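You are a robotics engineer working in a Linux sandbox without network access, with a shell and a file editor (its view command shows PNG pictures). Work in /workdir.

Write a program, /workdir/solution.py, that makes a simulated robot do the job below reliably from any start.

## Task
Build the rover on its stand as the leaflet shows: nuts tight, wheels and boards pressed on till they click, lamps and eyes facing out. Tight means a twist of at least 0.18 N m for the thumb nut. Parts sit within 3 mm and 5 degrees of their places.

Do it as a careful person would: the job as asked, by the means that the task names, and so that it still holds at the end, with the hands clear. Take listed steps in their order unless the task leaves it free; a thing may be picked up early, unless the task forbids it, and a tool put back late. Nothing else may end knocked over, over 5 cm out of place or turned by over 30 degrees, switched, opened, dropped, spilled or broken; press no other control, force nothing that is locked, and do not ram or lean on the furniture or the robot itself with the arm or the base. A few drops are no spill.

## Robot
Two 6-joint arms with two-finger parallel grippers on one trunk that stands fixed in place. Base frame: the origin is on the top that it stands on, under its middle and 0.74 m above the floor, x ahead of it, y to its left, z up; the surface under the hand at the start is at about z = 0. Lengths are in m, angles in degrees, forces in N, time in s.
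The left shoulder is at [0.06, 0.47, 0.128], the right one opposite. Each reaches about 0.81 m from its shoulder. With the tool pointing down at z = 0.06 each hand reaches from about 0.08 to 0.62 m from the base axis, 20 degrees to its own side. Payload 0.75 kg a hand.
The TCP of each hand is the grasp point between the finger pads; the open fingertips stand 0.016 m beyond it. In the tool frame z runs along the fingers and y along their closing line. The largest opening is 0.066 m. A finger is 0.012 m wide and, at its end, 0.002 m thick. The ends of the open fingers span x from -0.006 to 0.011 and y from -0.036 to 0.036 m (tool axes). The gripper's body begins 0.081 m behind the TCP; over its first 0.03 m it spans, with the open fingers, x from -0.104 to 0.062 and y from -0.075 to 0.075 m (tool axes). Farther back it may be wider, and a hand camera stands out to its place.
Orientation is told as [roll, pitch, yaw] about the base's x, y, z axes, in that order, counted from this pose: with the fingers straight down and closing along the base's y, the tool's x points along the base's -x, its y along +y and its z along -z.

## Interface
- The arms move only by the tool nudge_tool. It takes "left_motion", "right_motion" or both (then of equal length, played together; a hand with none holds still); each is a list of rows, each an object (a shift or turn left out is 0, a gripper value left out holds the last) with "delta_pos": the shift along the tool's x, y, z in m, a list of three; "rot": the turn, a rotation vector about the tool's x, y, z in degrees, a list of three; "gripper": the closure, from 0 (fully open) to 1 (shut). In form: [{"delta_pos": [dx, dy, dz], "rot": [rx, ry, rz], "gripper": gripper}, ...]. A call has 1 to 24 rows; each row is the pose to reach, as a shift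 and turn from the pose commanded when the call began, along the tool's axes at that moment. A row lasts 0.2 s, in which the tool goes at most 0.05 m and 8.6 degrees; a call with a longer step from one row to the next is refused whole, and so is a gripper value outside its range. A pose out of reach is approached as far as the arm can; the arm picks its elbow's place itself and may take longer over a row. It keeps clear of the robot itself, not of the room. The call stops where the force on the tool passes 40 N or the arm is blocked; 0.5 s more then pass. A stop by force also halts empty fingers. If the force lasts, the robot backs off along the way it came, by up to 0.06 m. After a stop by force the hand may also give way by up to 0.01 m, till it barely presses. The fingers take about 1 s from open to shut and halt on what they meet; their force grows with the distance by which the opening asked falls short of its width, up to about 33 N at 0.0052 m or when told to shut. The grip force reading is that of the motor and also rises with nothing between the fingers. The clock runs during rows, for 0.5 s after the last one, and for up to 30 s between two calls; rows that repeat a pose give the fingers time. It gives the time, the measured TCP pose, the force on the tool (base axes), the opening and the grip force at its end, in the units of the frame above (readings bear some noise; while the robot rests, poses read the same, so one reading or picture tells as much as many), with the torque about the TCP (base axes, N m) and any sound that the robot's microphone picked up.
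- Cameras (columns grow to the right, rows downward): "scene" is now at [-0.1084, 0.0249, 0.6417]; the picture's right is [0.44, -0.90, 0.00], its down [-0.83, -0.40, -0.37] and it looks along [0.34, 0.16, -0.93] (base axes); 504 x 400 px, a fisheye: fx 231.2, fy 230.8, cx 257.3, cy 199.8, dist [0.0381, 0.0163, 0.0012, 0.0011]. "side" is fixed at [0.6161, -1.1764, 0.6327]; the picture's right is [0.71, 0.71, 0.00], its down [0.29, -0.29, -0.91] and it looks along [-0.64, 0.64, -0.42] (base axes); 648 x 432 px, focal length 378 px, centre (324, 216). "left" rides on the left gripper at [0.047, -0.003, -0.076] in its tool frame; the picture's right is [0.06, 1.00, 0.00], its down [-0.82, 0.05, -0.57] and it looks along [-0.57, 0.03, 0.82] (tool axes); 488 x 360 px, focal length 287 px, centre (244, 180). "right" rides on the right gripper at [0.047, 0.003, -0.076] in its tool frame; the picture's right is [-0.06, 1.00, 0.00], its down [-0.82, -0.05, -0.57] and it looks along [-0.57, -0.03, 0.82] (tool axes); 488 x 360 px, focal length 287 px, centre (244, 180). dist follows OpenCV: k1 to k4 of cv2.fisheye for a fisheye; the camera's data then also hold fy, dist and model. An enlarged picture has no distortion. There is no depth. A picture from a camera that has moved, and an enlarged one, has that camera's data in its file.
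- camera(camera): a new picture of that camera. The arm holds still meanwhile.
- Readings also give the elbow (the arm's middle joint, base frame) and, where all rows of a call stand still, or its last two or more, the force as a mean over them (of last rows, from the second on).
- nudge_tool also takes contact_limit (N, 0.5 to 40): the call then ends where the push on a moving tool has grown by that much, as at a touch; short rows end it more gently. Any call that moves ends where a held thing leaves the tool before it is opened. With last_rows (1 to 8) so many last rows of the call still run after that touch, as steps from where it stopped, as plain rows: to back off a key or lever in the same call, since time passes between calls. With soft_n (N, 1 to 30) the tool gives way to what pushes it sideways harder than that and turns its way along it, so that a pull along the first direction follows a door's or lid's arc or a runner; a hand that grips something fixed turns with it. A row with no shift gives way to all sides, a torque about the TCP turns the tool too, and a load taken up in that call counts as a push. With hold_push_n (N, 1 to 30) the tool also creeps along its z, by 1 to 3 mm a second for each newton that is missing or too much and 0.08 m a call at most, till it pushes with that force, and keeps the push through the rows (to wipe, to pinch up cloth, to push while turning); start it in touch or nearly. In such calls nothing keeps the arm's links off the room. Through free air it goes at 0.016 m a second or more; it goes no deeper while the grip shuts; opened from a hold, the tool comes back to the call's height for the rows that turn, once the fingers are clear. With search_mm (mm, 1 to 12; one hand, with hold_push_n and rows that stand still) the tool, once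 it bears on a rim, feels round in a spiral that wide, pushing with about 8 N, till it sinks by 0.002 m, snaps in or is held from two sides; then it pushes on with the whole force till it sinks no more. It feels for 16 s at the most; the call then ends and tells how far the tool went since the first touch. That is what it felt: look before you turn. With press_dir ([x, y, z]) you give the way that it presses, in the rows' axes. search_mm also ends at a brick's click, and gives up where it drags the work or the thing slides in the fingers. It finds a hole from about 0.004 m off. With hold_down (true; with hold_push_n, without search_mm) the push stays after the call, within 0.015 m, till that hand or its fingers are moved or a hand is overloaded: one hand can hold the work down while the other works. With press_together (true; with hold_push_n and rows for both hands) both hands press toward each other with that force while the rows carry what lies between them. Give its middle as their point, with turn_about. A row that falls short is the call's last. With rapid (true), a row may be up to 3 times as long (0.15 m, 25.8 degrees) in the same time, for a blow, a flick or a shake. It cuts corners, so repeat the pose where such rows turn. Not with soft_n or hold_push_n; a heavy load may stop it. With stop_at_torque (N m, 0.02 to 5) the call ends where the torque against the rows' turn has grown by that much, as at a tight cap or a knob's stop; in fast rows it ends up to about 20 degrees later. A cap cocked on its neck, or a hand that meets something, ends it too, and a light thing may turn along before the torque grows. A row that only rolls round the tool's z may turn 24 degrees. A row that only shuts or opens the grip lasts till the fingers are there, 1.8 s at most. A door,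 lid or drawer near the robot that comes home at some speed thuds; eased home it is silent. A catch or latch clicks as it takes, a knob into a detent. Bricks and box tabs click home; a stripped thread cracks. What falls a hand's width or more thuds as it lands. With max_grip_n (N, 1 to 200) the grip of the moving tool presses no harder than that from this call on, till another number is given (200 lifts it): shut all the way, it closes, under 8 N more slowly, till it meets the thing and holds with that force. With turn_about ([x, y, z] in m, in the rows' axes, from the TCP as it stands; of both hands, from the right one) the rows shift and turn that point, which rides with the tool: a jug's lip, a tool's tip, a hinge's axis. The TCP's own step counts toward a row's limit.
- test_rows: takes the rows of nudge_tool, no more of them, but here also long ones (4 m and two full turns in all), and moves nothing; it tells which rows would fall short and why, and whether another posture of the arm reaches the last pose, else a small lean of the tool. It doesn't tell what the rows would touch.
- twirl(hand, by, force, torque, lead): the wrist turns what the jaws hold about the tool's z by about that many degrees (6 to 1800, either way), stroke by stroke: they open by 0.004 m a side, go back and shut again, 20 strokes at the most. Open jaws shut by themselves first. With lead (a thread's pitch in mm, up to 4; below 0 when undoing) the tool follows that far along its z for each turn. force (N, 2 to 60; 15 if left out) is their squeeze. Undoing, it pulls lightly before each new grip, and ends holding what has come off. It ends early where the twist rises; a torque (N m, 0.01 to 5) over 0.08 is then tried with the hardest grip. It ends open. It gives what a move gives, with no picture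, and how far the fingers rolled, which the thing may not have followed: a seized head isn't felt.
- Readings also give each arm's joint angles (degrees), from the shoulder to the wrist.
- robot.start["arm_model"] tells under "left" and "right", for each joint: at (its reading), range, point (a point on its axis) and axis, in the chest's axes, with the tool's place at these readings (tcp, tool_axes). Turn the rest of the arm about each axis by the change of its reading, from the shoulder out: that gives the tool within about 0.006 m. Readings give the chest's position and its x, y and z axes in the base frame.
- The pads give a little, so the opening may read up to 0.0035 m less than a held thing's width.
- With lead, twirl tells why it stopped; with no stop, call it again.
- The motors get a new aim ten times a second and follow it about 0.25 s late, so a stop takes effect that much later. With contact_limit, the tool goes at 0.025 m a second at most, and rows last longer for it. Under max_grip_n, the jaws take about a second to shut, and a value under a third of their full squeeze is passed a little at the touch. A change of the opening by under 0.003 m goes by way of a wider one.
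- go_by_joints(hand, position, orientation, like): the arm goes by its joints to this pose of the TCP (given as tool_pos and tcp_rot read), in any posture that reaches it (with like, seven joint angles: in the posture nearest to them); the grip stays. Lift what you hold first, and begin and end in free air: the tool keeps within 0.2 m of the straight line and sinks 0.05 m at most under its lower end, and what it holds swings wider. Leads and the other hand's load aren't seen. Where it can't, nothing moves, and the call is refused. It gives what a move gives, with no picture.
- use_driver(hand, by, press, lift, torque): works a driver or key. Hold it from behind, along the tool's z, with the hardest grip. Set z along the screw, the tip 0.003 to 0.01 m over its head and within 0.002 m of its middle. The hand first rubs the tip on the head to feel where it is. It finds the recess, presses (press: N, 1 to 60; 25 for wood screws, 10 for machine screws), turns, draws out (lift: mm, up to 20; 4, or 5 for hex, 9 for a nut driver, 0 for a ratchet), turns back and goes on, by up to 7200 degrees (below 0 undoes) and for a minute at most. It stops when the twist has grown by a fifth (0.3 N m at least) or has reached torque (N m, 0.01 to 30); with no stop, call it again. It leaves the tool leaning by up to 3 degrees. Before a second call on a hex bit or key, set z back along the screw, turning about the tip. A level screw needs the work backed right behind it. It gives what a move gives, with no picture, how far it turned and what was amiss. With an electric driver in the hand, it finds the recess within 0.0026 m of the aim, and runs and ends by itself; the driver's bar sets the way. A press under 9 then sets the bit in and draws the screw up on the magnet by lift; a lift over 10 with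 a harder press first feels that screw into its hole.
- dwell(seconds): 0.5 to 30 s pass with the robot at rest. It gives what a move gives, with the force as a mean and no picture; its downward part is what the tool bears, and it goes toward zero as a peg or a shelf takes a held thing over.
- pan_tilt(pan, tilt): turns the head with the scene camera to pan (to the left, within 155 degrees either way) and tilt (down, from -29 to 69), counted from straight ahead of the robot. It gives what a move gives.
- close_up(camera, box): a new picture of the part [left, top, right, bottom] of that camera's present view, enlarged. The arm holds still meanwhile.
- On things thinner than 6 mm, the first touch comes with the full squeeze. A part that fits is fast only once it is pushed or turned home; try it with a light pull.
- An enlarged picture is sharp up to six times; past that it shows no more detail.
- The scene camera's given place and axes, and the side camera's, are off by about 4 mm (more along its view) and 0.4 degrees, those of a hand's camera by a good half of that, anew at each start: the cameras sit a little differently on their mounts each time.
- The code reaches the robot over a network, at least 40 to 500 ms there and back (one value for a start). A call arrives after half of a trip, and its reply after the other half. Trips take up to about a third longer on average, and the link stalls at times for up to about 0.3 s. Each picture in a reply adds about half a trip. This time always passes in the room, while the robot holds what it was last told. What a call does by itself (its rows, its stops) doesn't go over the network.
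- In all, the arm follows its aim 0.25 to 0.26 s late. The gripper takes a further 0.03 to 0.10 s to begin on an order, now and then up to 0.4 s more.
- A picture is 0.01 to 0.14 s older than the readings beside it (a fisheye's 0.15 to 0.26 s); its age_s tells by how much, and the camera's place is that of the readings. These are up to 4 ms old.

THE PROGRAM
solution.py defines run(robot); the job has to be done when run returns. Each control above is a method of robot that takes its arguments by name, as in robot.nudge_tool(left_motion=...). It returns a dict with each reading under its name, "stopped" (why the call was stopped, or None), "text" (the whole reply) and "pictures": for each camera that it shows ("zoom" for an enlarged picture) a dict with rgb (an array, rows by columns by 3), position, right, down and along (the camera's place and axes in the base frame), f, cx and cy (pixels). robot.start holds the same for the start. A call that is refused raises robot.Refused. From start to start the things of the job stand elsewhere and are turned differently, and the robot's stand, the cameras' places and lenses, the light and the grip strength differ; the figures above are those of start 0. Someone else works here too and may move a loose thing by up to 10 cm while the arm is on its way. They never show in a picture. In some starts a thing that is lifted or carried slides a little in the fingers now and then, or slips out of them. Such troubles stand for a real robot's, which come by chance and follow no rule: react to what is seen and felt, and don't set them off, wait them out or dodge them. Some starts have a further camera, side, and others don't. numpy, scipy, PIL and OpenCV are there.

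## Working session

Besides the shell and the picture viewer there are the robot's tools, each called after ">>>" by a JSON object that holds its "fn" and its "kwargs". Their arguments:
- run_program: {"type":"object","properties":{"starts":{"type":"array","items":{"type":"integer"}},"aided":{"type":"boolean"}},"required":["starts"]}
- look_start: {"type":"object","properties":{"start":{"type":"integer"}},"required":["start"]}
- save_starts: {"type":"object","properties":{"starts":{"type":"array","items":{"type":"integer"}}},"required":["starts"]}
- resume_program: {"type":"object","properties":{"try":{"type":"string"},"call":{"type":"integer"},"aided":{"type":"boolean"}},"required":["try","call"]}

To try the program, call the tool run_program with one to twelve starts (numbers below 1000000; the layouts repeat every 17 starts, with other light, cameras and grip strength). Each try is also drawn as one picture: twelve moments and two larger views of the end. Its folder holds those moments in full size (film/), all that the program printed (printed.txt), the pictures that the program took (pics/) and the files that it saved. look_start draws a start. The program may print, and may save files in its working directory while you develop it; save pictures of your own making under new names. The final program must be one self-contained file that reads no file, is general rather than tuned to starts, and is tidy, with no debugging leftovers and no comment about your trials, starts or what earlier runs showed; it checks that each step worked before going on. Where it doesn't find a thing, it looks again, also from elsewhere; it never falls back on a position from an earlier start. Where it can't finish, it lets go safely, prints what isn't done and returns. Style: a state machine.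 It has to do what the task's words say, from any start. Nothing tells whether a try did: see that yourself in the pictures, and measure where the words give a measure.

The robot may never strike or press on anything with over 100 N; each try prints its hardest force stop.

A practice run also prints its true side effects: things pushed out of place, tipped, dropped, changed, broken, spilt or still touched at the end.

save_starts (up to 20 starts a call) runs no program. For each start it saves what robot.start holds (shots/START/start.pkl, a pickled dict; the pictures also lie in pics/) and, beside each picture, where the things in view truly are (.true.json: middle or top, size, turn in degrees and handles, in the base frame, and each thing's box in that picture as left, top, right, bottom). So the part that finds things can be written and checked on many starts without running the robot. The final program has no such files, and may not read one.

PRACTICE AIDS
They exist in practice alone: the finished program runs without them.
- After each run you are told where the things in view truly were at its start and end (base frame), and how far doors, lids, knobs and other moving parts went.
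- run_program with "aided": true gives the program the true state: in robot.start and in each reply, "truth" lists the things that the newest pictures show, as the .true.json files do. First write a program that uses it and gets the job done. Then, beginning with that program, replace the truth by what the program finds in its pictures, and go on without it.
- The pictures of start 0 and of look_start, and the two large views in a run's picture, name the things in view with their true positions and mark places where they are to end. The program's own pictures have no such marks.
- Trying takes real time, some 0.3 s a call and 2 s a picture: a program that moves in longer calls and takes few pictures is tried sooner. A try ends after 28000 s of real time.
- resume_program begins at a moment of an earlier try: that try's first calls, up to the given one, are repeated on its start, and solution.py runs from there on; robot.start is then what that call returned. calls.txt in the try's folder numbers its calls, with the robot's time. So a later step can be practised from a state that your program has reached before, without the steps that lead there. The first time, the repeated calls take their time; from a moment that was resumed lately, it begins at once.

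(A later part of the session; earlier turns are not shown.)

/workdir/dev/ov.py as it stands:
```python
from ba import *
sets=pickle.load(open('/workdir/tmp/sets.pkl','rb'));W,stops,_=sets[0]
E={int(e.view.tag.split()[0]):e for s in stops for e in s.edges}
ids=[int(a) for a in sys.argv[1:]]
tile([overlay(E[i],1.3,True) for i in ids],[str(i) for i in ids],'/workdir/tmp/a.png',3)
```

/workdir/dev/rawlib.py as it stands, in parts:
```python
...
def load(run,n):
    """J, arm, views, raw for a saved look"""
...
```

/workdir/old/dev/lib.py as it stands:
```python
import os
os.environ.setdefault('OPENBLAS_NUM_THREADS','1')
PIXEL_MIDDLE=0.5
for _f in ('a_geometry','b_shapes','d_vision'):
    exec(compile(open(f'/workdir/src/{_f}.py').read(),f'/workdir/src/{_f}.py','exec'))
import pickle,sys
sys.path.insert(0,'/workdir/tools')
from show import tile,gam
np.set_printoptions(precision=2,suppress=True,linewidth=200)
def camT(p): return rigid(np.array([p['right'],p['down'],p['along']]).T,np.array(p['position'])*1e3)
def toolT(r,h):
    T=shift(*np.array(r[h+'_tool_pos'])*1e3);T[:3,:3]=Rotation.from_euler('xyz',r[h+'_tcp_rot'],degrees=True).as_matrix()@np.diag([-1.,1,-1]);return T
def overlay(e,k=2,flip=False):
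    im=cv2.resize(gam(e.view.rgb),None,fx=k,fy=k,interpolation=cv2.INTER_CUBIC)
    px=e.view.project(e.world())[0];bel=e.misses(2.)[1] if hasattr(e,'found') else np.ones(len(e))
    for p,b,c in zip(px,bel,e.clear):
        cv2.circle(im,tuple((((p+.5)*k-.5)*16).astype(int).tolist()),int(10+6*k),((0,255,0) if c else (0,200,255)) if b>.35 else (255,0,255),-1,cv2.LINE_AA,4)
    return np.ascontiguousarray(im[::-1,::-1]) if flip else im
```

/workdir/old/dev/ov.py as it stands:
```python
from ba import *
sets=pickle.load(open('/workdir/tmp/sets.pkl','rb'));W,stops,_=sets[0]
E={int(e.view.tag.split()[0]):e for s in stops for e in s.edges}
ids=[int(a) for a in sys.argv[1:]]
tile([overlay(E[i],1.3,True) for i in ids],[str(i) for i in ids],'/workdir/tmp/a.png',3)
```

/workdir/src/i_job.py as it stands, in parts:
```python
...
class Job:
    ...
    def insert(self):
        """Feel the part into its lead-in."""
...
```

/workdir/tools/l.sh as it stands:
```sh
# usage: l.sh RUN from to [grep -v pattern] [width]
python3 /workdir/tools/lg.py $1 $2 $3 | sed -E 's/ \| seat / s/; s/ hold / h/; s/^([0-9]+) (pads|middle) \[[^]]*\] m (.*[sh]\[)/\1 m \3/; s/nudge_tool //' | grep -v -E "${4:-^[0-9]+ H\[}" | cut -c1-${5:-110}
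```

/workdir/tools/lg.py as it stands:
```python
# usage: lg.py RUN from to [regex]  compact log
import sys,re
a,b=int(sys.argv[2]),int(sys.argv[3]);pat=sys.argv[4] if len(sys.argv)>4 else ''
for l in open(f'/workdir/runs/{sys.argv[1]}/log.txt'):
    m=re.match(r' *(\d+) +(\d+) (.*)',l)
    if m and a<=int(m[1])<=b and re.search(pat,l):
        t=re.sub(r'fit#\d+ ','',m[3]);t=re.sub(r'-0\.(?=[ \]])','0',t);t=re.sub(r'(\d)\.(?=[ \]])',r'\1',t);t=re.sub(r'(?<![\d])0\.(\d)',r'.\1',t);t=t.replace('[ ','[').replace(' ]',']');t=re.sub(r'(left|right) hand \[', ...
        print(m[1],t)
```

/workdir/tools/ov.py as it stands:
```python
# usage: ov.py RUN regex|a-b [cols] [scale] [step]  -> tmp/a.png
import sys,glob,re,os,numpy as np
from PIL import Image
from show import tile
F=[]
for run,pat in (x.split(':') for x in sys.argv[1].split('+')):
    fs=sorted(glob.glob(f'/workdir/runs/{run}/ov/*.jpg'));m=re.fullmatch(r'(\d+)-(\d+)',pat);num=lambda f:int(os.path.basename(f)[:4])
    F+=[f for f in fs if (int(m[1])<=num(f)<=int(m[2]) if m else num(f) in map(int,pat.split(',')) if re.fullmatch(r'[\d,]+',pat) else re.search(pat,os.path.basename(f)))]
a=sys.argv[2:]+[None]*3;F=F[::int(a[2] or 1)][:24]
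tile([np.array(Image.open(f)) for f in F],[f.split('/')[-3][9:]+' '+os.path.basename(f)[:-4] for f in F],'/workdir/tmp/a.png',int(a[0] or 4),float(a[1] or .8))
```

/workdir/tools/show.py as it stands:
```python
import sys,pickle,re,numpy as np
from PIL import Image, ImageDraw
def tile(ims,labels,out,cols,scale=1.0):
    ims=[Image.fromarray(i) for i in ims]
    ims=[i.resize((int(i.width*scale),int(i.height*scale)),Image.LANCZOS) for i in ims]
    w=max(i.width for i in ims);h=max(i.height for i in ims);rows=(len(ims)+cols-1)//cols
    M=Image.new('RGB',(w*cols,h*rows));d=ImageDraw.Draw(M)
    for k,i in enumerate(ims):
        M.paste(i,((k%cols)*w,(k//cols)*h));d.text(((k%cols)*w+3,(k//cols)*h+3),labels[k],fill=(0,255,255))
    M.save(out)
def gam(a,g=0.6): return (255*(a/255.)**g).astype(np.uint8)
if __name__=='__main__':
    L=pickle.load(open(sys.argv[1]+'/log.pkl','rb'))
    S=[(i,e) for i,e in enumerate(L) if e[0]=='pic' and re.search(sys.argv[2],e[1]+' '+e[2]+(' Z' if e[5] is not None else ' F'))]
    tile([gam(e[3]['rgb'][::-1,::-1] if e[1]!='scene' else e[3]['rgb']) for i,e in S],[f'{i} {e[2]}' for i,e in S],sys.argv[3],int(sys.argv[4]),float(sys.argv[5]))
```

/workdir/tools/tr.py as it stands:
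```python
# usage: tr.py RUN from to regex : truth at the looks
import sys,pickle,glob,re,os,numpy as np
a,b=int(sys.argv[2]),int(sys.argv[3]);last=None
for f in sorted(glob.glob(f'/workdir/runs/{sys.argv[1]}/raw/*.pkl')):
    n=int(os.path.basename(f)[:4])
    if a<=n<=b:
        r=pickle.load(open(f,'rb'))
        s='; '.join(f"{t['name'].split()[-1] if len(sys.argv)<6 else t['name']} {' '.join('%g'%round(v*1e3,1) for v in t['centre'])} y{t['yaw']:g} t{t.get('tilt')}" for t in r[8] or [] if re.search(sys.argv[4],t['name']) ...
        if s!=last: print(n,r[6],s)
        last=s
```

```bash
cd /workdir && ls runs | tail -12 && for s in 1 2 3 4 5 16; do echo "--- $s"; grep -E '!!' runs/022_start$s/log.txt | cut -c1-130 | head -30; done; sh tools/l.sh 022_start16 1490 1780 'H\[|mv z' 130 | head -120
```

```text
021_start4
021_start5
021_start9
022_start1
022_start16
022_start2
022_start3
022_start4
022_start5
mock_start1
mock_start2
mock_start3
--- 1
 577    404 !! trouble Trouble it does not go home
1145   1010 !! trouble SiteLost the hand does not see what it should
1202   1072 !! trouble SiteLost the hand does not see what it should
1223   1092 !! trouble SiteLost the hand does not see what it should
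1323   1191 !! trouble Trouble it does not go in
1380   1241 !! trouble SiteLost the hand does not see what it should
1427   1282 !! trouble SiteLost the hand does not see what it should
--- 2
 556    614 !! trouble PartLost it is not where it was
1426   1776 !! trouble Trouble it sits askew
--- 3
 638    483 !! trouble Stopped stopped in row 6 (left hand): the held thing left the tool; the commanded pose is now the measured 
1326   1185 !! trouble PartLost it is not where it was
1484   1378 !! trouble SiteLost the hand does not see what it should
1506   1402 !! trouble SiteLost the hand does not see what it should
1523   1422 !! trouble PartLost it is not where it was
1538   1447 !! trouble PartLost no grip reaches it
--- 4
 466    421 !! trouble PartLost it is not where it was
 467    421 !! refused go_by_joints it found no way there; nothing moved
 467    421 !! trouble Trouble go_by_joints was refused: it found no way there; nothing moved
 468    421 !! refused go_by_joints it found no way there; nothing moved
 468    421 !! trouble Trouble go_by_joints was refused: it found no way there; nothing moved
 469    421 !! refused go_by_joints it found no way there; nothing moved
 469    421 !! trouble Trouble go_by_joints was refused: it found no way there; nothing moved
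 470    421 !! refused go_by_joints it found no way there; nothing moved
 470    421 !! trouble Trouble go_by_joints was refused: it found no way there; nothing moved
 471    421 !! refused go_by_joints it found no way there; nothing moved
 471    421 !! trouble Trouble go_by_joints was refused: it found no way there; nothing moved
 472    421 !! refused go_by_joints it found no way there; nothing moved
 472    421 !! trouble Trouble go_by_joints was refused: it found no way there; nothing moved
 473    421 !! refused go_by_joints it found no way there; nothing moved
 473    421 !! trouble Trouble go_by_joints was refused: it found no way there; nothing moved
 474    421 !! refused go_by_joints it found no way there; nothing moved
 474    421 !! trouble Trouble go_by_joints was refused: it found no way there; nothing moved
 475    421 !! refused go_by_joints it found no way there; nothing moved
 475    421 !! trouble Trouble go_by_joints was refused: it found no way there; nothing moved
 476    421 !! refused go_by_joints it found no way there; nothing moved
 476    421 !! trouble Trouble go_by_joints was refused: it found no way there; nothing moved
 477    421 !! refused go_by_joints it found no way there; nothing moved
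 477    421 !! trouble Trouble go_by_joints was refused: it found no way there; nothing moved
 478    421 !! refused go_by_joints it found no way there; nothing moved
 478    421 !! trouble Trouble go_by_joints was refused: it found no way there; nothing moved
 479    421 !! refused go_by_joints it found no way there; nothing moved
 479    421 !! trouble Trouble go_by_joints was refused: it found no way there; nothing moved
 480    421 !! refused go_by_joints it found no way there; nothing moved
 480    421 !! trouble Trouble go_by_joints was refused: it found no way there; nothing moved
 481    421 !! refused go_by_joints it found no way there; nothing moved
--- 5
 551    402 !! trouble PartLost it is not where it was
1076    977 !! trouble Trouble it does not get tight
1462   1363 !! trouble Trouble it does not get tight
1825   1728 !! trouble Trouble it does not get tight
2196   2102 !! trouble Trouble it does not get tight
2563   2470 !! trouble Trouble it does not get tight
2938   2847 !! trouble Trouble it does not get tight
3301   3213 !! trouble Trouble it does not get tight
--- 16
 371    205 !! trouble Trouble it does not go home
 676    509 !! trouble PartLost it is not where it was
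 691    532 !! trouble PartLost no grip reaches it
 706    561 !! trouble PartLost no grip reaches it
1351   1141 !! trouble PartLost it is not where it was
1521   1332 !! trouble PartLost the fingers closed to 57.9 mm
1548   1374 !! trouble PartLost the fingers closed to 53.8 mm
1569   1409 !! trouble PartLost it is not where it was
1597   1454 !! trouble PartLost the fingers closed to 53.4 mm
1715   1547 !! trouble PartLost it is not where it was
1762   1596 !! trouble PartLost the fingers closed to 53.6 mm
1946   1756 !! trouble Trouble it sits askew
1490 m .92/109 h[0 0 .1 0 -.2 -.1]
1491 == bring left light bar 
1494 m .96/147 s[-1 1.3 26.5 .3 .1 -.1] h[0 -.1 -.1 0 -.5 0]
1494 == insert left light bar 
1497 m .97/173 s[-.1 .6 8.6 .2 -.1 0] h[0 0 .1 0 -.6 .1]
1500 m .97/95 s[.2 -.4 .7 .2 -.4 0] h[0 -.1 -.1 0 -.1 -.1]
1500 == lower left light bar 
1503 m .97/96 s[-.1 -.4 .5 -.2 .3 .1] h[0 -.1 0 0 -.1 -.1]
1503 == release left light bar 
1505 grip 58.6 -> 58.8 .2 went [0 .6 .1 .2 0 0]
1506 == inspect left light bar 
1509 m .76/147 s[-.1 -.4 0 0 0 .1]
1509 m .70/85 s[-7.6 .3 -1.2 -.2 23.4 -.1]
1509 == choose computer 
1514 == approach right light bar r yaw -8>77 tilt 23 w 51.6 lower
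1517 middle [0 0 0 0 0 0] m .93/264 
1517 == take right light bar 
1519 middle [0 0 0 0 0 -.1] m .94/140 
1521 grip 0 -> 57.9 32.2 went [.2 -.6 -.8 -.1 -.1 .1]
1521 !! trouble PartLost the fingers closed to 57.9 mm
1521 == retreat right light bar 
1523 grip 65.9 -> 66.0 .0 went [-.1 .1 0 0 .1 0]
1531 electronics tray [1.9 -22.7 0 0 0 -.1] m .75/179 
1531 refind electronics tray [139.4 -203.8 0] -7.8 True
1531 == choose right light bar 
1531 == search right light bar 
1533 candidates 7s .78 [8 -302 16] [7 160 30]; .37 [-74 -262 11] [13 -172 1]; .36 [61 -363 20] [126 -128 0]; .35 [31 -366 7] [69 6
1536 candidates 6s .77 [7 -301 13] [-3 -1 -8]; .37 [34 -334 15] [-5 -170 10]; .22 [46 -345 30] [68 71 72]; .16 [-13 -256 30] [42 -
1536 middle [0 0 0 0 0 0] m .97/73 
1536 == choose right light bar 
1541 == approach right light bar r yaw -7>77 tilt 23 w 51.6 lower
1544 middle [0 0 0 0 0 -1.8] m .92/265 
1544 == take right light bar 
1546 middle [-.1 0 0 0 0 -.3] m .93/140 
1548 grip 0 -> 53.8 32.9 went [.1 0 -.6 -.1 -.1 0]
1548 !! trouble PartLost the fingers closed to 53.8 mm
1548 == retreat right light bar 
1550 grip 61.8 -> 61.6 .1 went [-.3 -.3 -.1 -.1 .1 -.1]
1558 electronics tray [-1.3 -3.9 0 0 0 .3] m .71/177 
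1558 refind electronics tray [139 -204.5 0] -7.5 True
1558 == choose right light bar 
1558 == search right light bar 
1560 candidates 7s .79 [8 -303 17] [21 -12 -5]; .55 [118 -333 22] [102 92 -65]; .41 [-75 -245 25] [-36 -110 108]; .34 [-91 -261 9]
1563 candidates 5s .79 [10 -303 14] [-21 13 169]; .26 [35 -335 17] [-21 -2 -170]; .26 [46 -318 13] [0 0 -9]; .24 [43 -343 36] [62 
1563 middle [-.1 0 0 -.1 -.2 -.2] m .99/44 
1563 == choose right light bar 
1565 == approach right light bar r yaw 172>77 tilt 0 w 51.6 lower
1569 middle [-.4 .1 -.1 0 0 2.5] m .50/267 
1569 middle [-.5 .1 -.3 .1 1.1 2.6] m .54/265 
1569 !! trouble PartLost it is not where it was
1569 == retreat right light bar 
1571 grip 66.0 -> 65.6 .1 went [0 .1 0 .1 0 -.1]
1580 electronics tray [-7.9 10.8 0 0 0 -1.3] m .19/148 
1580 refind electronics tray [139 -204.5 0] -7.5 False
1580 == choose right light bar 
1580 == search right light bar 
1582 candidates 7s .79 [9 -304 15] [7 160 30]; .37 [-87 -247 26] [28 111 111]; .35 [55 -363 20] [126 -128 0]; .34 [-91 -261 9] [0 
1585 candidates 5s .77 [7 -302 13] [-1 -1 -8]; .72 [-35 -294 15] [7 88 -4]; .31 [33 -337 13] [3 -180 0]; .18 [-9 -338 11] [-1 -105
1585 middle [0 0 0 0 0 0] m .97/67 
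1585 == choose right light bar 
1590 == approach right light bar r yaw -7>77 tilt 23 w 51.6 lower
1593 middle [-.1 0 -.1 0 0 -.8] m .92/267 
1593 == take right light bar 
1595 middle [-.1 0 0 0 0 -.2] m .94/141 
1597 grip 0 -> 53.4 33.4 went [.6 .2 -.5 -.1 -.3 -.8]
1597 !! trouble PartLost the fingers closed to 53.4 mm
1597 == retreat right light bar 
1599 grip 61.3 -> 61.4 .1 went [0 -.1 0 0 0 .3]
1607 electronics tray [-7.9 10.3 0 0 0 -1.4] m .17/171 
1607 refind electronics tray [139 -204.5 0] -7.5 False
1607 == choose right light bar 
1607 == search right light bar 
1609 candidates 8s .72 [10 -305 12] [11 167 8]; .39 [63 -371 18] [24 21 -94]; .38 [-87 -246 26] [28 111 111]; .33 [-86 -261 3] [5 
1612 candidates 5s .80 [8 -303 12] [4 0 172]; .25 [38 -342 30] [-66 -76 75]; .24 [1 -317 25] [-96 4 -15]; .24 [46 -320 13] [0 0 -7
1612 middle [0 0 0 0 0 0] m 1.00/37 
1612 == choose right light bar 
1676 == approach right light bar r yaw 82>-97 tilt 0 w 6.3 [7 -302 4]
1679 m .91/149 s[0 -.2 0 3.6 .6 179.5]
1679 == take right light bar 
1681 m .99/49 s[0 0 0 3.6 .6 179.5]
1683 grip 0 -> 4.7 32.1 went [-.5 -.4 -1 .3 0 .2]
1685 m .93/88 s[.1 .4 0 3.7 0 179.6] h[.8 -.2 .5 0 -.7 .1]
1686 == bring right light bar 
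1690 m .80/136 s[-.7 2.4 31.7 0 0 .2] h[.7 -.3 .6 0 -.7 0]
1690 m .76/158 s[-.6 3 32.4 -.2 .2 0] h[.1 -.2 1.3 -.2 -.9 -.2]
1690 == insert right light bar 
1693 m .84/136 s[.5 -.6 12.9 0 .1 .1] h[.7 -.2 .5 0 -.7 -.1]
1693 m .84/160 s[.5 -.1 13.5 -.2 .3 -.1] h[.2 -.2 1.1 -.3 -1 -.2]
1697 m .91/132 s[-.5 0 3.5 0 .1 -.1] h[.8 -.2 .4 0 -.7 0]
1697 == lower right light bar 
1700 m .93/86 s[-.6 .5 -.1 .3 .1 -.2] h[.7 -.2 .4 0 -.7 0]
1700 == release right light bar 
1702 grip 13.3 -> 13.8 .1 went [.2 -.4 .2 -.3 -.1 .1]
1703 == inspect right light bar 
1706 m .98/98 s[0 .2 0 0 0 -.1]
1706 == choose right light bar 
1711 == approach right light bar r yaw -8>77 tilt 23 w 51.6 lower
1715 middle [0 -.1 0 0 0 -.3] m .42/265 
1715 middle [-.1 -.1 .1 -.1 .4 -.4] m .42/265 
1715 !! trouble PartLost it is not where it was
1715 == retreat right light bar 
1717 grip 66.0 -> 66.0 .0 went [0 .1 0 0 0 0]
1725 electronics tray [-7.9 10.3 0 0 0 -1.4] m .16/168 
1725 refind electronics tray [139 -204.5 0] -7.5 False
1725 == choose right light bar 
1725 == search right light bar 
1727 candidates 8s .80 [8 -303 16] [6 160 30]; .42 [-74 -245 26] [-41 -116 101]; .37 [66 -363 20] [127 -127 0]; .36 [136 -329 30] 
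1730 candidates 6s .77 [7 -302 14] [-8 8 171]; .68 [-37 -300 3] [9 86 -9]; .30 [32 -336 15] [-31 4 -174]; .27 [50 -324 19] [4 -6 -
1730 middle [0 0 0 0 0 0] m .94/41 
1730 == choose right light bar 
1755 == approach right light bar r yaw -8>-0 tilt 8 w 51.6 [110 -240 4]
1758 middle [-.1 .3 0 0 0 -1.6] m .85/102 
1758 middle [-.1 .3 0 .4 -.1 -1.4] m .86/102 
1758 == take right light bar 
1760 middle [0 0 0 0 0 -.1] m .46/48 
1762 grip 0 -> 53.6 33.0 went [.1 .2 -.1 0 0 .1]
1762 !! trouble PartLost the fingers closed to 53.6 mm
1762 == retreat right light bar 
1764 grip 61.6 -> 61.8 .1 went [-.1 -.1 .1 -.2 .2 -.3]
1772 electronics tray [-7.9 12.5 0 0 0 -1.5] m .22/136 
```

```bash
cd /workdir && python3 tools/ov.py '022_start16:1516,1517,1519,1546,1595,1508,1509,1580' 4 0.9; sh tools/l.sh 022_start16 1514 1522 'xxx' 130; python3 tools/tr.py 022_start16 1510 1600 'light|bar'
```

```text
1514 == approach right light bar r yaw -8>77 tilt 23 w 51.6 lower
1515 mv z50 [.2 0 0 .1 .2 .2] F [-1 1 3]
1517 H[-.6 -1.8 .5 .4 -.4 .2] m .91/443 
1517 middle [0 0 0 0 0 0] m .93/264 
1517 == take right light bar 
1518 mv z26 [-1 .7 .5 .4 0 0] F [-1 0 4]
1519 H[.2 -.3 .1 .4 -.1 .3] m .90/250 
1519 middle [0 0 0 0 0 -.1] m .94/140 
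1520 mv z11 [-.2 .1 .4 .2 0 0] F [-1 1 4]
1521 grip 0 -> 57.9 32.2 went [.2 -.6 -.8 -.1 -.1 .1]
1521 !! trouble PartLost the fingers closed to 57.9 mm
1521 == retreat right light bar 
1517 approach bar 150 3 80 y78 t0; bar 15 -301 13 y173 t0
1563 search bar 150 3 80 y78 t0; bar 15 -302 13 y173 t0
```

View /workdir/tmp/a.png

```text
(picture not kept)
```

```bash
cd /workdir && sh tools/l.sh 022_start16 1890 2100 'H\[' 140 | head -90; python3 tools/tr.py 022_start16 1890 2100 'finder|range'
```

```text
1891 m .99/329 s[-.7 -.6 27.7 -.2 .6 .1] h[-.4 -.1 -.7 0 .1 .1]
1891 == insert right light bar 
1892 mv z89 [-1.2 -.4 -.8 -.1 .3 -.2] F [0 0 3]
1894 m .99/337 s[-.7 -.3 8.5 -.1 .3 -.2] h[-.4 -.1 -.7 0 -.1 .1]
1895 mv z86 [-1.6 -.3 -.4 -.2 .3 -.1] F [-1 -1 2]
1896 mv z86 [-.5 .5 -.5 .2 .1 .1] F [-1 -7 0]
1897 mv z79 [.9 0 1 -.1 -.1 .1] F [1 2 4]
1899 m .98/274 s[.7 .1 .9 -.1 -.5 0] h[-.3 -.1 -.7 0 -.5 .1]
1899 == lower right light bar 
1900 mv z76 [2.3 .3 2.5 -.1 -.7 .2] F [0 0 8]
1902 m .98/272 s[1.3 .3 0 -.1 -.6 .2] h[-.3 -.1 -.7 0 -.5 .1]
1902 == release right light bar 
1904 grip 58.6 -> 59.1 .1 went [-.2 1 -.1 .3 0 0]
1905 mv z102 [1.2 -.8 .8 -.2 -.1 0] F [0 2 -4]
1905 == inspect right light bar 
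1906 mv z117 [-.4 0 .1 0 0 .2] F [0 0 4]
1908 m .97/257 s[.6 0 0 0 0 .5]
1908 == choose computer 
1917 == approach range finder r yaw 83>77 tilt 0 w 15 lower
1918 mv z61 [-.2 .6 -.6 .1 0 .1] F [-1 0 4]
1920 middle [0 .1 -.1 0 0 0] m .79/124 
1920 middle [.1 .2 -.3 -.4 -.1 0] m .81/124 
1920 == take range finder 
1921 mv z36 [-.3 0 .9 0 .2 .1] F [-1 0 4]
1922 middle [0 0 0 0 0 -.2] m .79/62 
1923 mv z19 [.2 -.6 .6 0 .1 -.1] F [-1 1 4]
1924 grip 0 -> 13.4 33.0 went [0 .2 -.7 .1 -.2 0]
1926 m .81/135 h[.2 -.1 -.1 0 .1 -.2]
1926 m .79/148 h[-.7 -.2 0 -.4 4.5 -.7]
1927 mv z35 [.3 .2 -.3 .1 -.5 0] F [0 0 -6]
1927 == bring range finder 
1928 mv z116 [-.5 .9 -.6 -.2 .2 -.1] F [0 2 3]
1930 m .66/163 s[-.9 .3 27.9 -.3 -.2 -.4] h[.2 -.2 -.7 0 .2 -.2]
1930 m .85/146 s[.4 4.5 24.7 7.9 -1.8 1] h[2.1 -.8 -2.4 -1.6 -8 1.1]
1930 == insert range finder 
1931 mv z100 [-.2 .7 -1.7 -.3 -.1 .2] F [0 -13 -2]
1933 m .84/144 s[-.7 .2 9.5 .3 -.4 -.2] h[2.2 -.7 -2.6 -1.7 -8.1 .7]
1933 m .81/115 s[-.7 -.2 10 -.6 -.9 -.6] h[2 -.7 -2.3 -2.2 -7.2 .2]
1934 mv z98 [.3 .5 -.3 -.1 .1 -.2] F [-1 -8 0]
1935 mv z91 [.3 -.1 -.8 0 -.1 -.3] F [0 1 4]
1937 m .81/144 s[.1 .1 .9 0 0 -.2] h[2.1 -.7 -2.5 -1.7 -8.1 .7]
1937 m .85/146 s[.3 .4 .7 .7 -.8 -.6] h[2.3 -.8 -2.6 -2.5 -8.7 .3]
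1937 == lower range finder 
1938 mv z86 [.5 0 2.1 .1 -.2 -.1] F [0 4 10]
1940 m .80/144 s[.1 1 -1.3 .2 .1 0] h[2.3 -.7 -2.7 -1.7 -8.1 .9]
1940 m .85/144 s[.2 1.3 -1.6 .8 -.6 -.5] h[2.5 -.8 -2.9 -2.4 -8.7 .3]
1940 == release range finder 
1942 grip 22.0 -> 21.7 .2 went [-.2 0 -.1 0 0 0]
1943 mv z113 [.4 -.3 -2.1 0 0 .1] F [-1 -9 -2]
1943 == inspect range finder 
1944 mv z128 [-.6 -1.6 -.3 -.1 .4 -.2] F [1 14 2]
1946 m .63/155 s[-.7 0 0 0 0 -.9]
1946 m .77/173 s[0 1 -3.1 -1.5 -1.4 -.6]
1946 !! trouble Trouble it sits askew
1946 == retreat range finder 
1948 grip 66.0 -> 66.3 .1 went [.1 0 .1 0 0 0]
1949 mv z152 [-.1 -.2 -.4 -.1 .2 -.1] F [-1 3 -4]
1950 mv z190 [-.4 1 .1 .2 -.1 0] F [6 2 0]
1956 stand [.5 .2 0 0 0 .8] m .84/766 
1956 refind stand [139.9 -21.5 0] -11.5 True
1956 == choose range finder 
1964 == approach range finder r yaw 77>78 tilt 15 w 15 lower
1965 mv z123 [0 -1.1 1 .2 0 0] F [0 2 2]
1967 m .70/145 s[.4 -.5 -3.1 -1.5 -1.4 -1.1]
1967 m .73/145 s[.5 -.6 -3.1 -1.6 -2 -1]
1967 == take range finder 
1968 mv z101 [.6 -.9 -1.7 -.3 .3 .1] F [1 20 2]
1969 m .65/67 s[.5 -.1 -3.1 -1.5 -1.4 -1]
1970 mv z83 [.5 .9 -.7 .1 .1 .1] F [0 19 0]
1971 grip 0 -> 14.0 32.9 went [-.2 .2 0 .1 -.2 0]
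1973 m .67/137 s[.5 .2 -3.2 -1.5 -1.3 -1] h[0 -.9 .7 -.1 .1 0]
1973 m .78/161 s[1 -.2 -1.9 -1.9 -2.8 -.7] h[-.6 -1 1.6 -1.6 .4 -.2]
1974 mv z98 [-.3 -.1 -.4 0 .1 -.1] F [0 2 -4]
1974 == bring range finder 
1975 mv z114 [-.3 .2 -2.2 -.1 .1 -.2] F [1 17 1]
1977 m .75/172 s[-.2 -.8 28.1 -.1 -.3 0] h[-.7 -.8 1.8 -1.8 .4 -.1]
1977 m .83/174 s[-.1 -3 29.7 -5.8 -.8 0] h[-1.6 -.9 2 -2.3 6.2 -.4]
1977 == insert range finder 
1978 mv z96 [-.2 .4 1.4 .2 -.1 .3] F [0 2 4]
1980 m .78/172 s[-.3 .1 13 .1 .2 .3] h[-.6 -.9 1.8 -1.8 .4 -.1]
1980 m .77/141 s[-.2 -1.9 14.4 -5.1 -.2 .2] h[-1.4 -.9 1.9 -2.2 5.6 -.3]
1981 mv z93 [-.4 -1.3 -1.2 -.2 0 .2] F [0 3 3]
1982 mv z93 [-.3 -1.2 -.6 -.2 0 -.3] F [0 -13 -3]
1983 mv z93 [.1 .1 -.3 .1 .1 -.1] F [-1 -13 -2]
1984 mv z86 [0 -.3 -.3 .1 .3 -.1] F [1 1 2]
1986 m .77/172 s[.2 -.2 1.4 -.3 .1 -.2] h[-.6 -1 1.8 -1.8 .4 -.2]
1986 m .80/173 s[.2 -2 2.8 -4.7 -.3 -.3] h[-1.4 -.9 2.1 -2.1 4.8 -.6]
1986 == lower range finder 
1987 mv z81 [-.2 -.2 1.8 -.1 -.1 -.1] F [2 14 5]
1989 m .77/172 s[.3 .4 -1.1 .1 -.1 0] h[-.6 -.9 1.9 -1.8 .4 -.2]
1891 bring finder 61 -318 18 y-97 t0
1926 take finder 62 -318 18 y-97 t0
1930 bring finder 67 -5 114 y-102 t1
1933 insert finder 66 -7 99 y-102 t9
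1937 insert finder 67 -7 91 y-102 t9
1940 lower finder 67 -6 89 y-102 t10
1946 inspect finder 66 -6 89 y-102 t10
1973 take finder 66 -7 89 y-102 t9
1977 bring finder 66 -8 120 y-101 t8
1980 insert finder 66 -7 104 y-101 t8
1986 insert finder 67 -7 92 y-101 t8
1989 lower finder 67 -7 90 y-101 t8
1995 inspect finder 67 -6 89 y-101 t9
```

```bash
cd /workdir && sh tools/l.sh 022_start2 1385 1470 'H\[' 140 | head -70
```

```text
1391 == approach range finder r yaw 87>100 tilt 0 w 15 lower
1393 mv z61 [2 0 1.7 -.1 -.1 .1] F [-1 2 5]
1395 middle [0 .2 -.1 0 0 .1] m .87/127 
1395 middle [.1 .2 -.2 -.1 -.1 .1] m .87/128 
1395 == take range finder 
1396 mv z36 [.2 -.2 .7 -.1 -.3 .1] F [0 1 5]
1397 middle [0 -.1 0 0 0 -.1] m .84/60 
1398 mv z19 [0 0 .9 .2 0 -.1] F [0 1 5]
1399 grip 0 -> 14.0 32.8 went [-.4 -.1 -.6 0 .2 0]
1401 m .87/137 h[.4 0 -.6 0 -.1 0]
1401 m .90/135 h[.6 0 -1.2 0 .3 .2]
1402 mv z35 [-1 -.2 -.9 0 .3 .1] F [0 1 -6]
1402 == bring range finder 
1403 mv z116 [-1.9 .7 -1.9 0 .4 -.1] F [0 -1 2]
1405 m .77/170 s[-.5 .2 27 -.4 0 -.1] h[.4 0 -.9 0 -.1 -.1]
1405 m .90/168 s[.3 4.2 23.8 7.4 -1.2 .8] h[2.3 -.3 -2.7 -1.2 -7.9 .9]
1405 == insert range finder 
1406 mv z101 [-1 1 -2.7 0 .3 0] F [-1 -14 -3]
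1408 m .91/167 s[-1.3 -1.2 9.5 -.5 .1 .4] h[2.3 -.4 -2.4 -1.2 -7.8 1.2]
1409 mv z98 [.9 .6 -.1 -.1 .1 .2] F [1 8 3]
1410 mv z98 [.3 .9 -1.6 0 .2 0] F [1 9 -3]
1411 mv z98 [.4 1.1 -.8 0 .1 .1] F [2 14 0]
1412 mv z98 [-.3 -1.3 .4 0 -.1 0] F [1 13 0]
1413 mv z98 [-.8 -.7 1 0 0 -.1] F [0 -7 -4]
1414 mv z98 [1.4 -.8 .6 -.2 -.5 0] F [0 1 1]
1415 mv z90 [-.9 -.5 -2.8 .1 .5 -.1] F [0 -9 1]
1417 m .91/169 s[.6 -1.6 -.9 -.5 0 -.4] h[2.3 -.4 -2.5 -1.2 -7.9 .8]
1417 == lower range finder 
1418 mv z86 [-.9 -.6 2.3 0 .1 -.3] F [2 16 2]
1420 m .91/169 s[.7 -.5 -.5 0 -.1 -.2] h[2.3 -.4 -2.4 -1.2 -7.9 .9]
1420 == release range finder 
1422 grip 22.0 -> 21.7 .0 went [-1.7 .5 .7 .2 .5 0]
1423 mv z114 [-1.1 .2 -1.5 0 .1 0] F [-1 -15 -4]
1423 == inspect range finder 
1424 mv z128 [1.4 1 -.3 .1 .1 -.1] F [1 16 3]
1426 m .68/157 s[-.1 -.2 0 0 0 -.1]
1426 m .87/170 s[.7 .8 -3.5 -1.6 -1.5 -.3]
1426 !! trouble Trouble it sits askew
1426 == retreat range finder 
1428 grip 66.0 -> 65.6 .2 went [0 .1 0 0 0 0]
1429 mv z153 [-1.2 -.1 -2 -.1 .2 0] F [0 0 -6]
1430 mv z190 [.1 .8 .3 .1 .1 0] F [8 2 3]
1436 stand [1.4 -.9 0 0 0 .4] m .85/740 
1436 refind stand [192.2 20.8 0] 10.4 True
1436 == choose range finder 
1439 mv z190 [-.2 -.6 -.2 -.2 0 0] F [6 2 0]
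1439 == approach range finder l yaw -80>-80 tilt 0 w 15 lower
1440 mv z124 [1.6 .2 .7 0 .5 -.1] F [1 -1 3]
1442 m .67/119 s[.8 .7 -3.4 -1.6 -1.5 -.3]
1442 m .67/157 s[1.2 -2.3 -3.3 -1.7 -2.4 -.4]
1442 == take range finder 
1443 mv z99 [1.9 .3 .8 0 .9 .2] F [0 -1 3]
1444 m .63/51 s[1.2 .8 -3.4 -1.6 -1.5 .2]
1445 mv z99 [2.1 0 1.5 0 .4 -.2] F [1 -13 0]
1446 mv z99 [1.9 -.1 1.7 0 .4 -.2] F [2 -11 -1]
1447 mv z99 [1.8 -.1 1.8 0 .4 0] F [0 -9 -1]
1448 mv z99 [1.6 .3 2 0 .4 .1] F [1 -14 1]
1449 mv z99 [1.7 0 2.1 0 .3 0] F [0 -10 -2]
1450 mv z99 [.9 0 1.5 0 .4 0] F [0 -10 0]
1451 mv z82 [.6 .7 1.7 0 .3 0] F [0 2 4]
1452 mv z82 [.6 .7 1.7 0 .3 0] F [0 -8 1]
1453 mv z82 [.6 .6 1.8 0 .3 0] F [0 -8 -2]
1454 mv z82 [.6 .4 2 0 .3 0] F [1 -6 -3]
1455 mv z82 [.4 .3 2.3 0 .2 0] F [2 -6 -2]
1456 mv z82 [.4 .2 2.5 -.1 .2 0] F [1 -6 -1]
1457 mv z82 [.4 .2 2.6 -.1 .2 0] F [0 -6 -1]
1458 grip 0 -> 13.9 32.8 went [1 -1 0 .1 -.3 -.1]
1460 m .53/99 s[1 1 -3.4 -1.7 -1.6 1.3] h[-1.6 .5 -2.5 0 0 1.2]
1460 m .65/130 s[1.1 -1.5 -1.5 -7.4 -2.4 1.3] h[-.5 .4 -2.1 .8 -5.7 1.3]
1461 mv z101 [-.2 -.1 -2.1 0 .6 -.1] F [-1 -2 -6]
```

```bash
cd /workdir && python3 tools/ov.py '022_start16:1920,1926,1930,1946+022_start2:1395,1401,1405,1426' 4 0.95; python3 tools/tr.py 022_start2 1385 1600 'finder|range'
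```

```text
1395 approach finder 74 -317 18 y-93 t0
1401 take finder 73 -317 17 y-93 t0
1405 bring finder 115 6 114 y-80 t1
1408 insert finder 114 2 100 y-80 t9
1417 insert finder 115 2 90 y-81 t9
1420 lower finder 115 3 90 y-81 t8
1426 inspect finder 115 4 89 y-80 t10
1464 bring finder 116 1 120 y-81 t2
1467 insert finder 115 5 101 y-80 t8
1476 insert finder 115 4 95 y-80 t7
1480 insert finder 116 5 89 y-80 t8
1483 lower finder 116 5 88 y-80 t8
1489 inspect finder 115 5 85 y-79 t0
```

View /workdir/tmp/a.png

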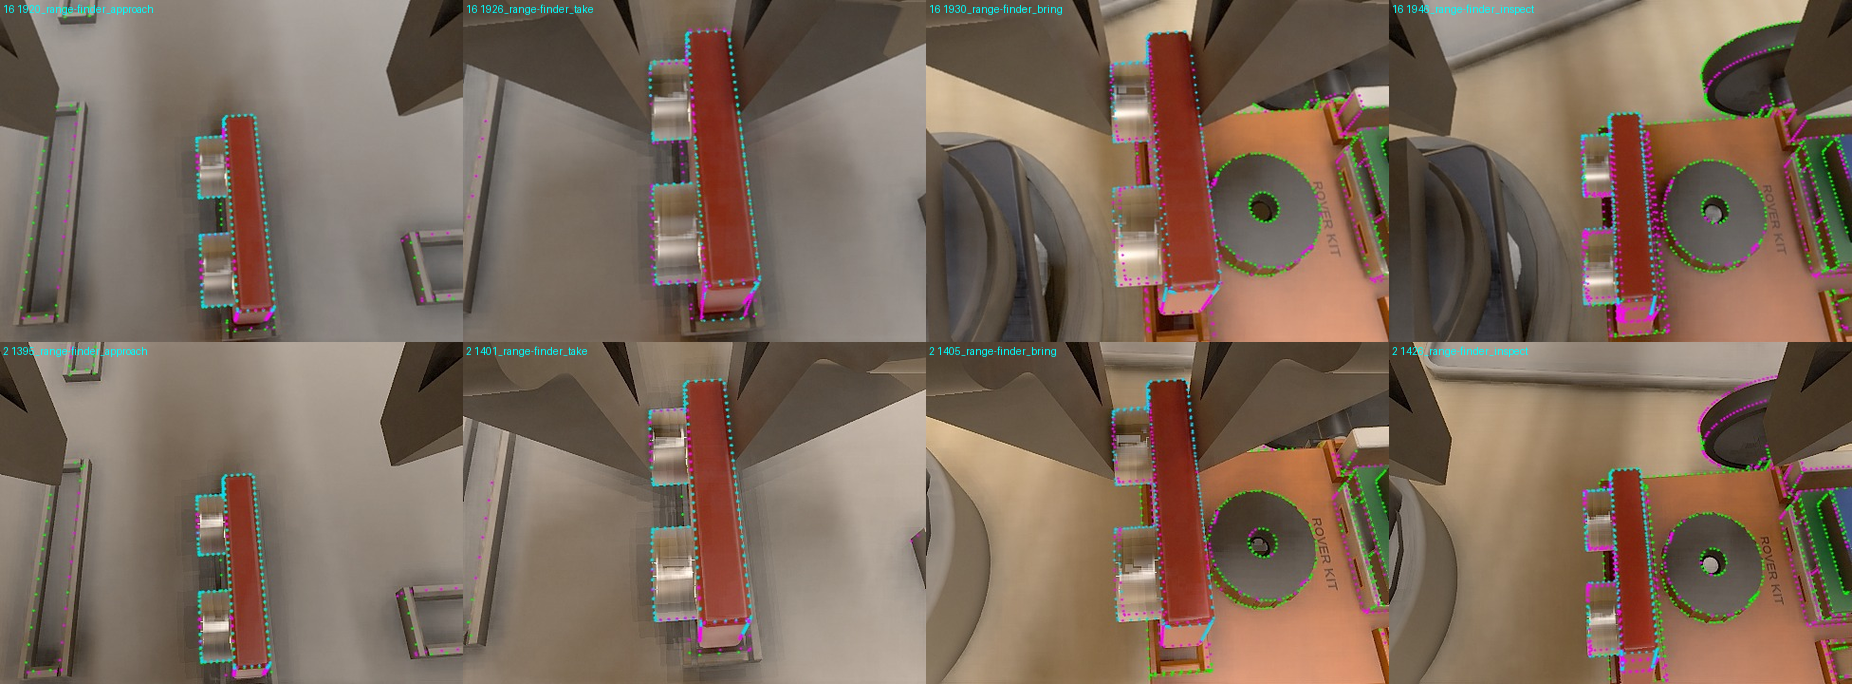

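```bash
cd /workdir; cat dev/rawlib.py; cat tmp/t.py; cat > tmp/st1.py <<'E'
import sys;sys.path.insert(0,'/workdir/dev')
from lib import *
r=pickle.load(open('/workdir/runs/022_start16/raw/1930.pkl','rb'))
print([t['name'] for t in r[8]]);print(r[8][-1])
E
python3 tmp/st1.py; grep -n -E '^ *19(09|1[0-7])\b' runs/022_start16/calls.txt | cut -c1-300; head -5 runs/022_start16/calls.txt
```

```text
import harness
from lib import *
_J={}
def load(run,n):
    """J, arm, views, raw for a saved look"""
    if run not in _J:
        f=sorted(glob.glob(f'/workdir/runs/{run}/ck/*.pkl'))[1];J=pickle.load(open(f,'rb'));F=Bench(None,J.arms);J.bench.stand.shape=F.stand.shape;J.bench.table.shape=F.table.shape
        for a in J.arms:
            a.hand.shape=GRIPPER_BODY
            for f,s in zip(a.fingers,(1,-1)): f.shape=finger_shape(s)
        _J[run]=J
    J=_J[run];r=pickle.load(open(f'/workdir/runs/{run}/raw/{n:04d}.pkl','rb'));arm=next(a for a in J.arms if a.side==r[0])
    by={b.name:b for b in J.bench.things+[a.hand for a in J.arms]}
    for k,(p,l) in r[2].items(): by[k].parent=by.get(p);by[k].local=l
    for a in J.arms: a.hand.pose=J.home(a)
    arm.hand.pose=r[3];arm.set_opening(r[4]);arm.site=by.get(r[9]);V=[]
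    for i,(png,f,c,l) in enumerate(r[1]):
        V.append(View(dict(rgb=cv2.imdecode(png,1),f=f,cx=c[0]+.5,cy=c[1]+.5),Body('zoom',arm.camera,l) if i else arm.camera))
    return J,arm,V,r
def looks(run): return [int(os.path.basename(f)[:4]) for f in sorted(glob.glob(f'/workdir/runs/{run}/raw/*.pkl'))]
import sys;sys.path.insert(0,'/workdir/dev')
import harness
from lib import *
def loadck(f):
    J=pickle.load(open(f,'rb'));F=Bench(None,J.arms);J.bench.stand.shape=F.stand.shape;J.bench.table.shape=F.table.shape
    for a in J.arms:
        a.hand.shape=GRIPPER_BODY
        for f,s in zip(a.fingers,(1,-1)): f.shape=finger_shape(s)
    return J
J=loadck('/workdir/runs/mock_start1/ck/0032.pkl');P=Planner(J.bench,J.todo[0]);a=J.arm
for c,w,h in P.holds():
    if lean(h)<20:
        f=J.part.pose@h;l=P.seat(P.step)@h;q=a.posture(f)
        print(w,round(heading(f)),round(untwist(inv(shift(*f[:3,3])@turn(z=heading(f)))@f)[4]),q.round(),a.strain(q,f),a.reaches(f),a.reaches(shift(z=22)@f),a.reaches(l),round(J.bench.room(a,f,w+7,J.part),1),round(J.bench.room(a,l,w+7,J.part),1))
['build stand', 'rover chassis', 'battery pack', 'rover deck', 'range finder', 'drive motor', 'deck spacer', 'light bar', 'drive motor', 'deck spacer', 'light bar', 'drive wheel', 'drive wheel', 'thumb nut', 'thumb nut', 'computer module']
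{'name': 'computer module', 'centre': [0.145, -0.021, 0.08], 'size': [0.03, 0.06, 0.016], 'yaw': -101.0, 'tilt': 0, 'foot_top_z': [0.072, 0.088]}
1909:1909 1722.9 s test_rows
1910:1910 1723.1 s test_rows
1911:1911 1723.2 s test_rows
1912:1912 1723.4 s test_rows
1913:1913 1723.6 s test_rows
1914:1914 1723.8 s test_rows
1915:1915 1723.9 s test_rows
1916:1916 1724.1 s test_rows
1917:1917 1724.2 s test_rows
1 1.4 s pan_tilt
2 2.3 s go_by_joints
3 6.7 s nudge_tool
4 6.8 s camera
5 7.0 s close_up
```

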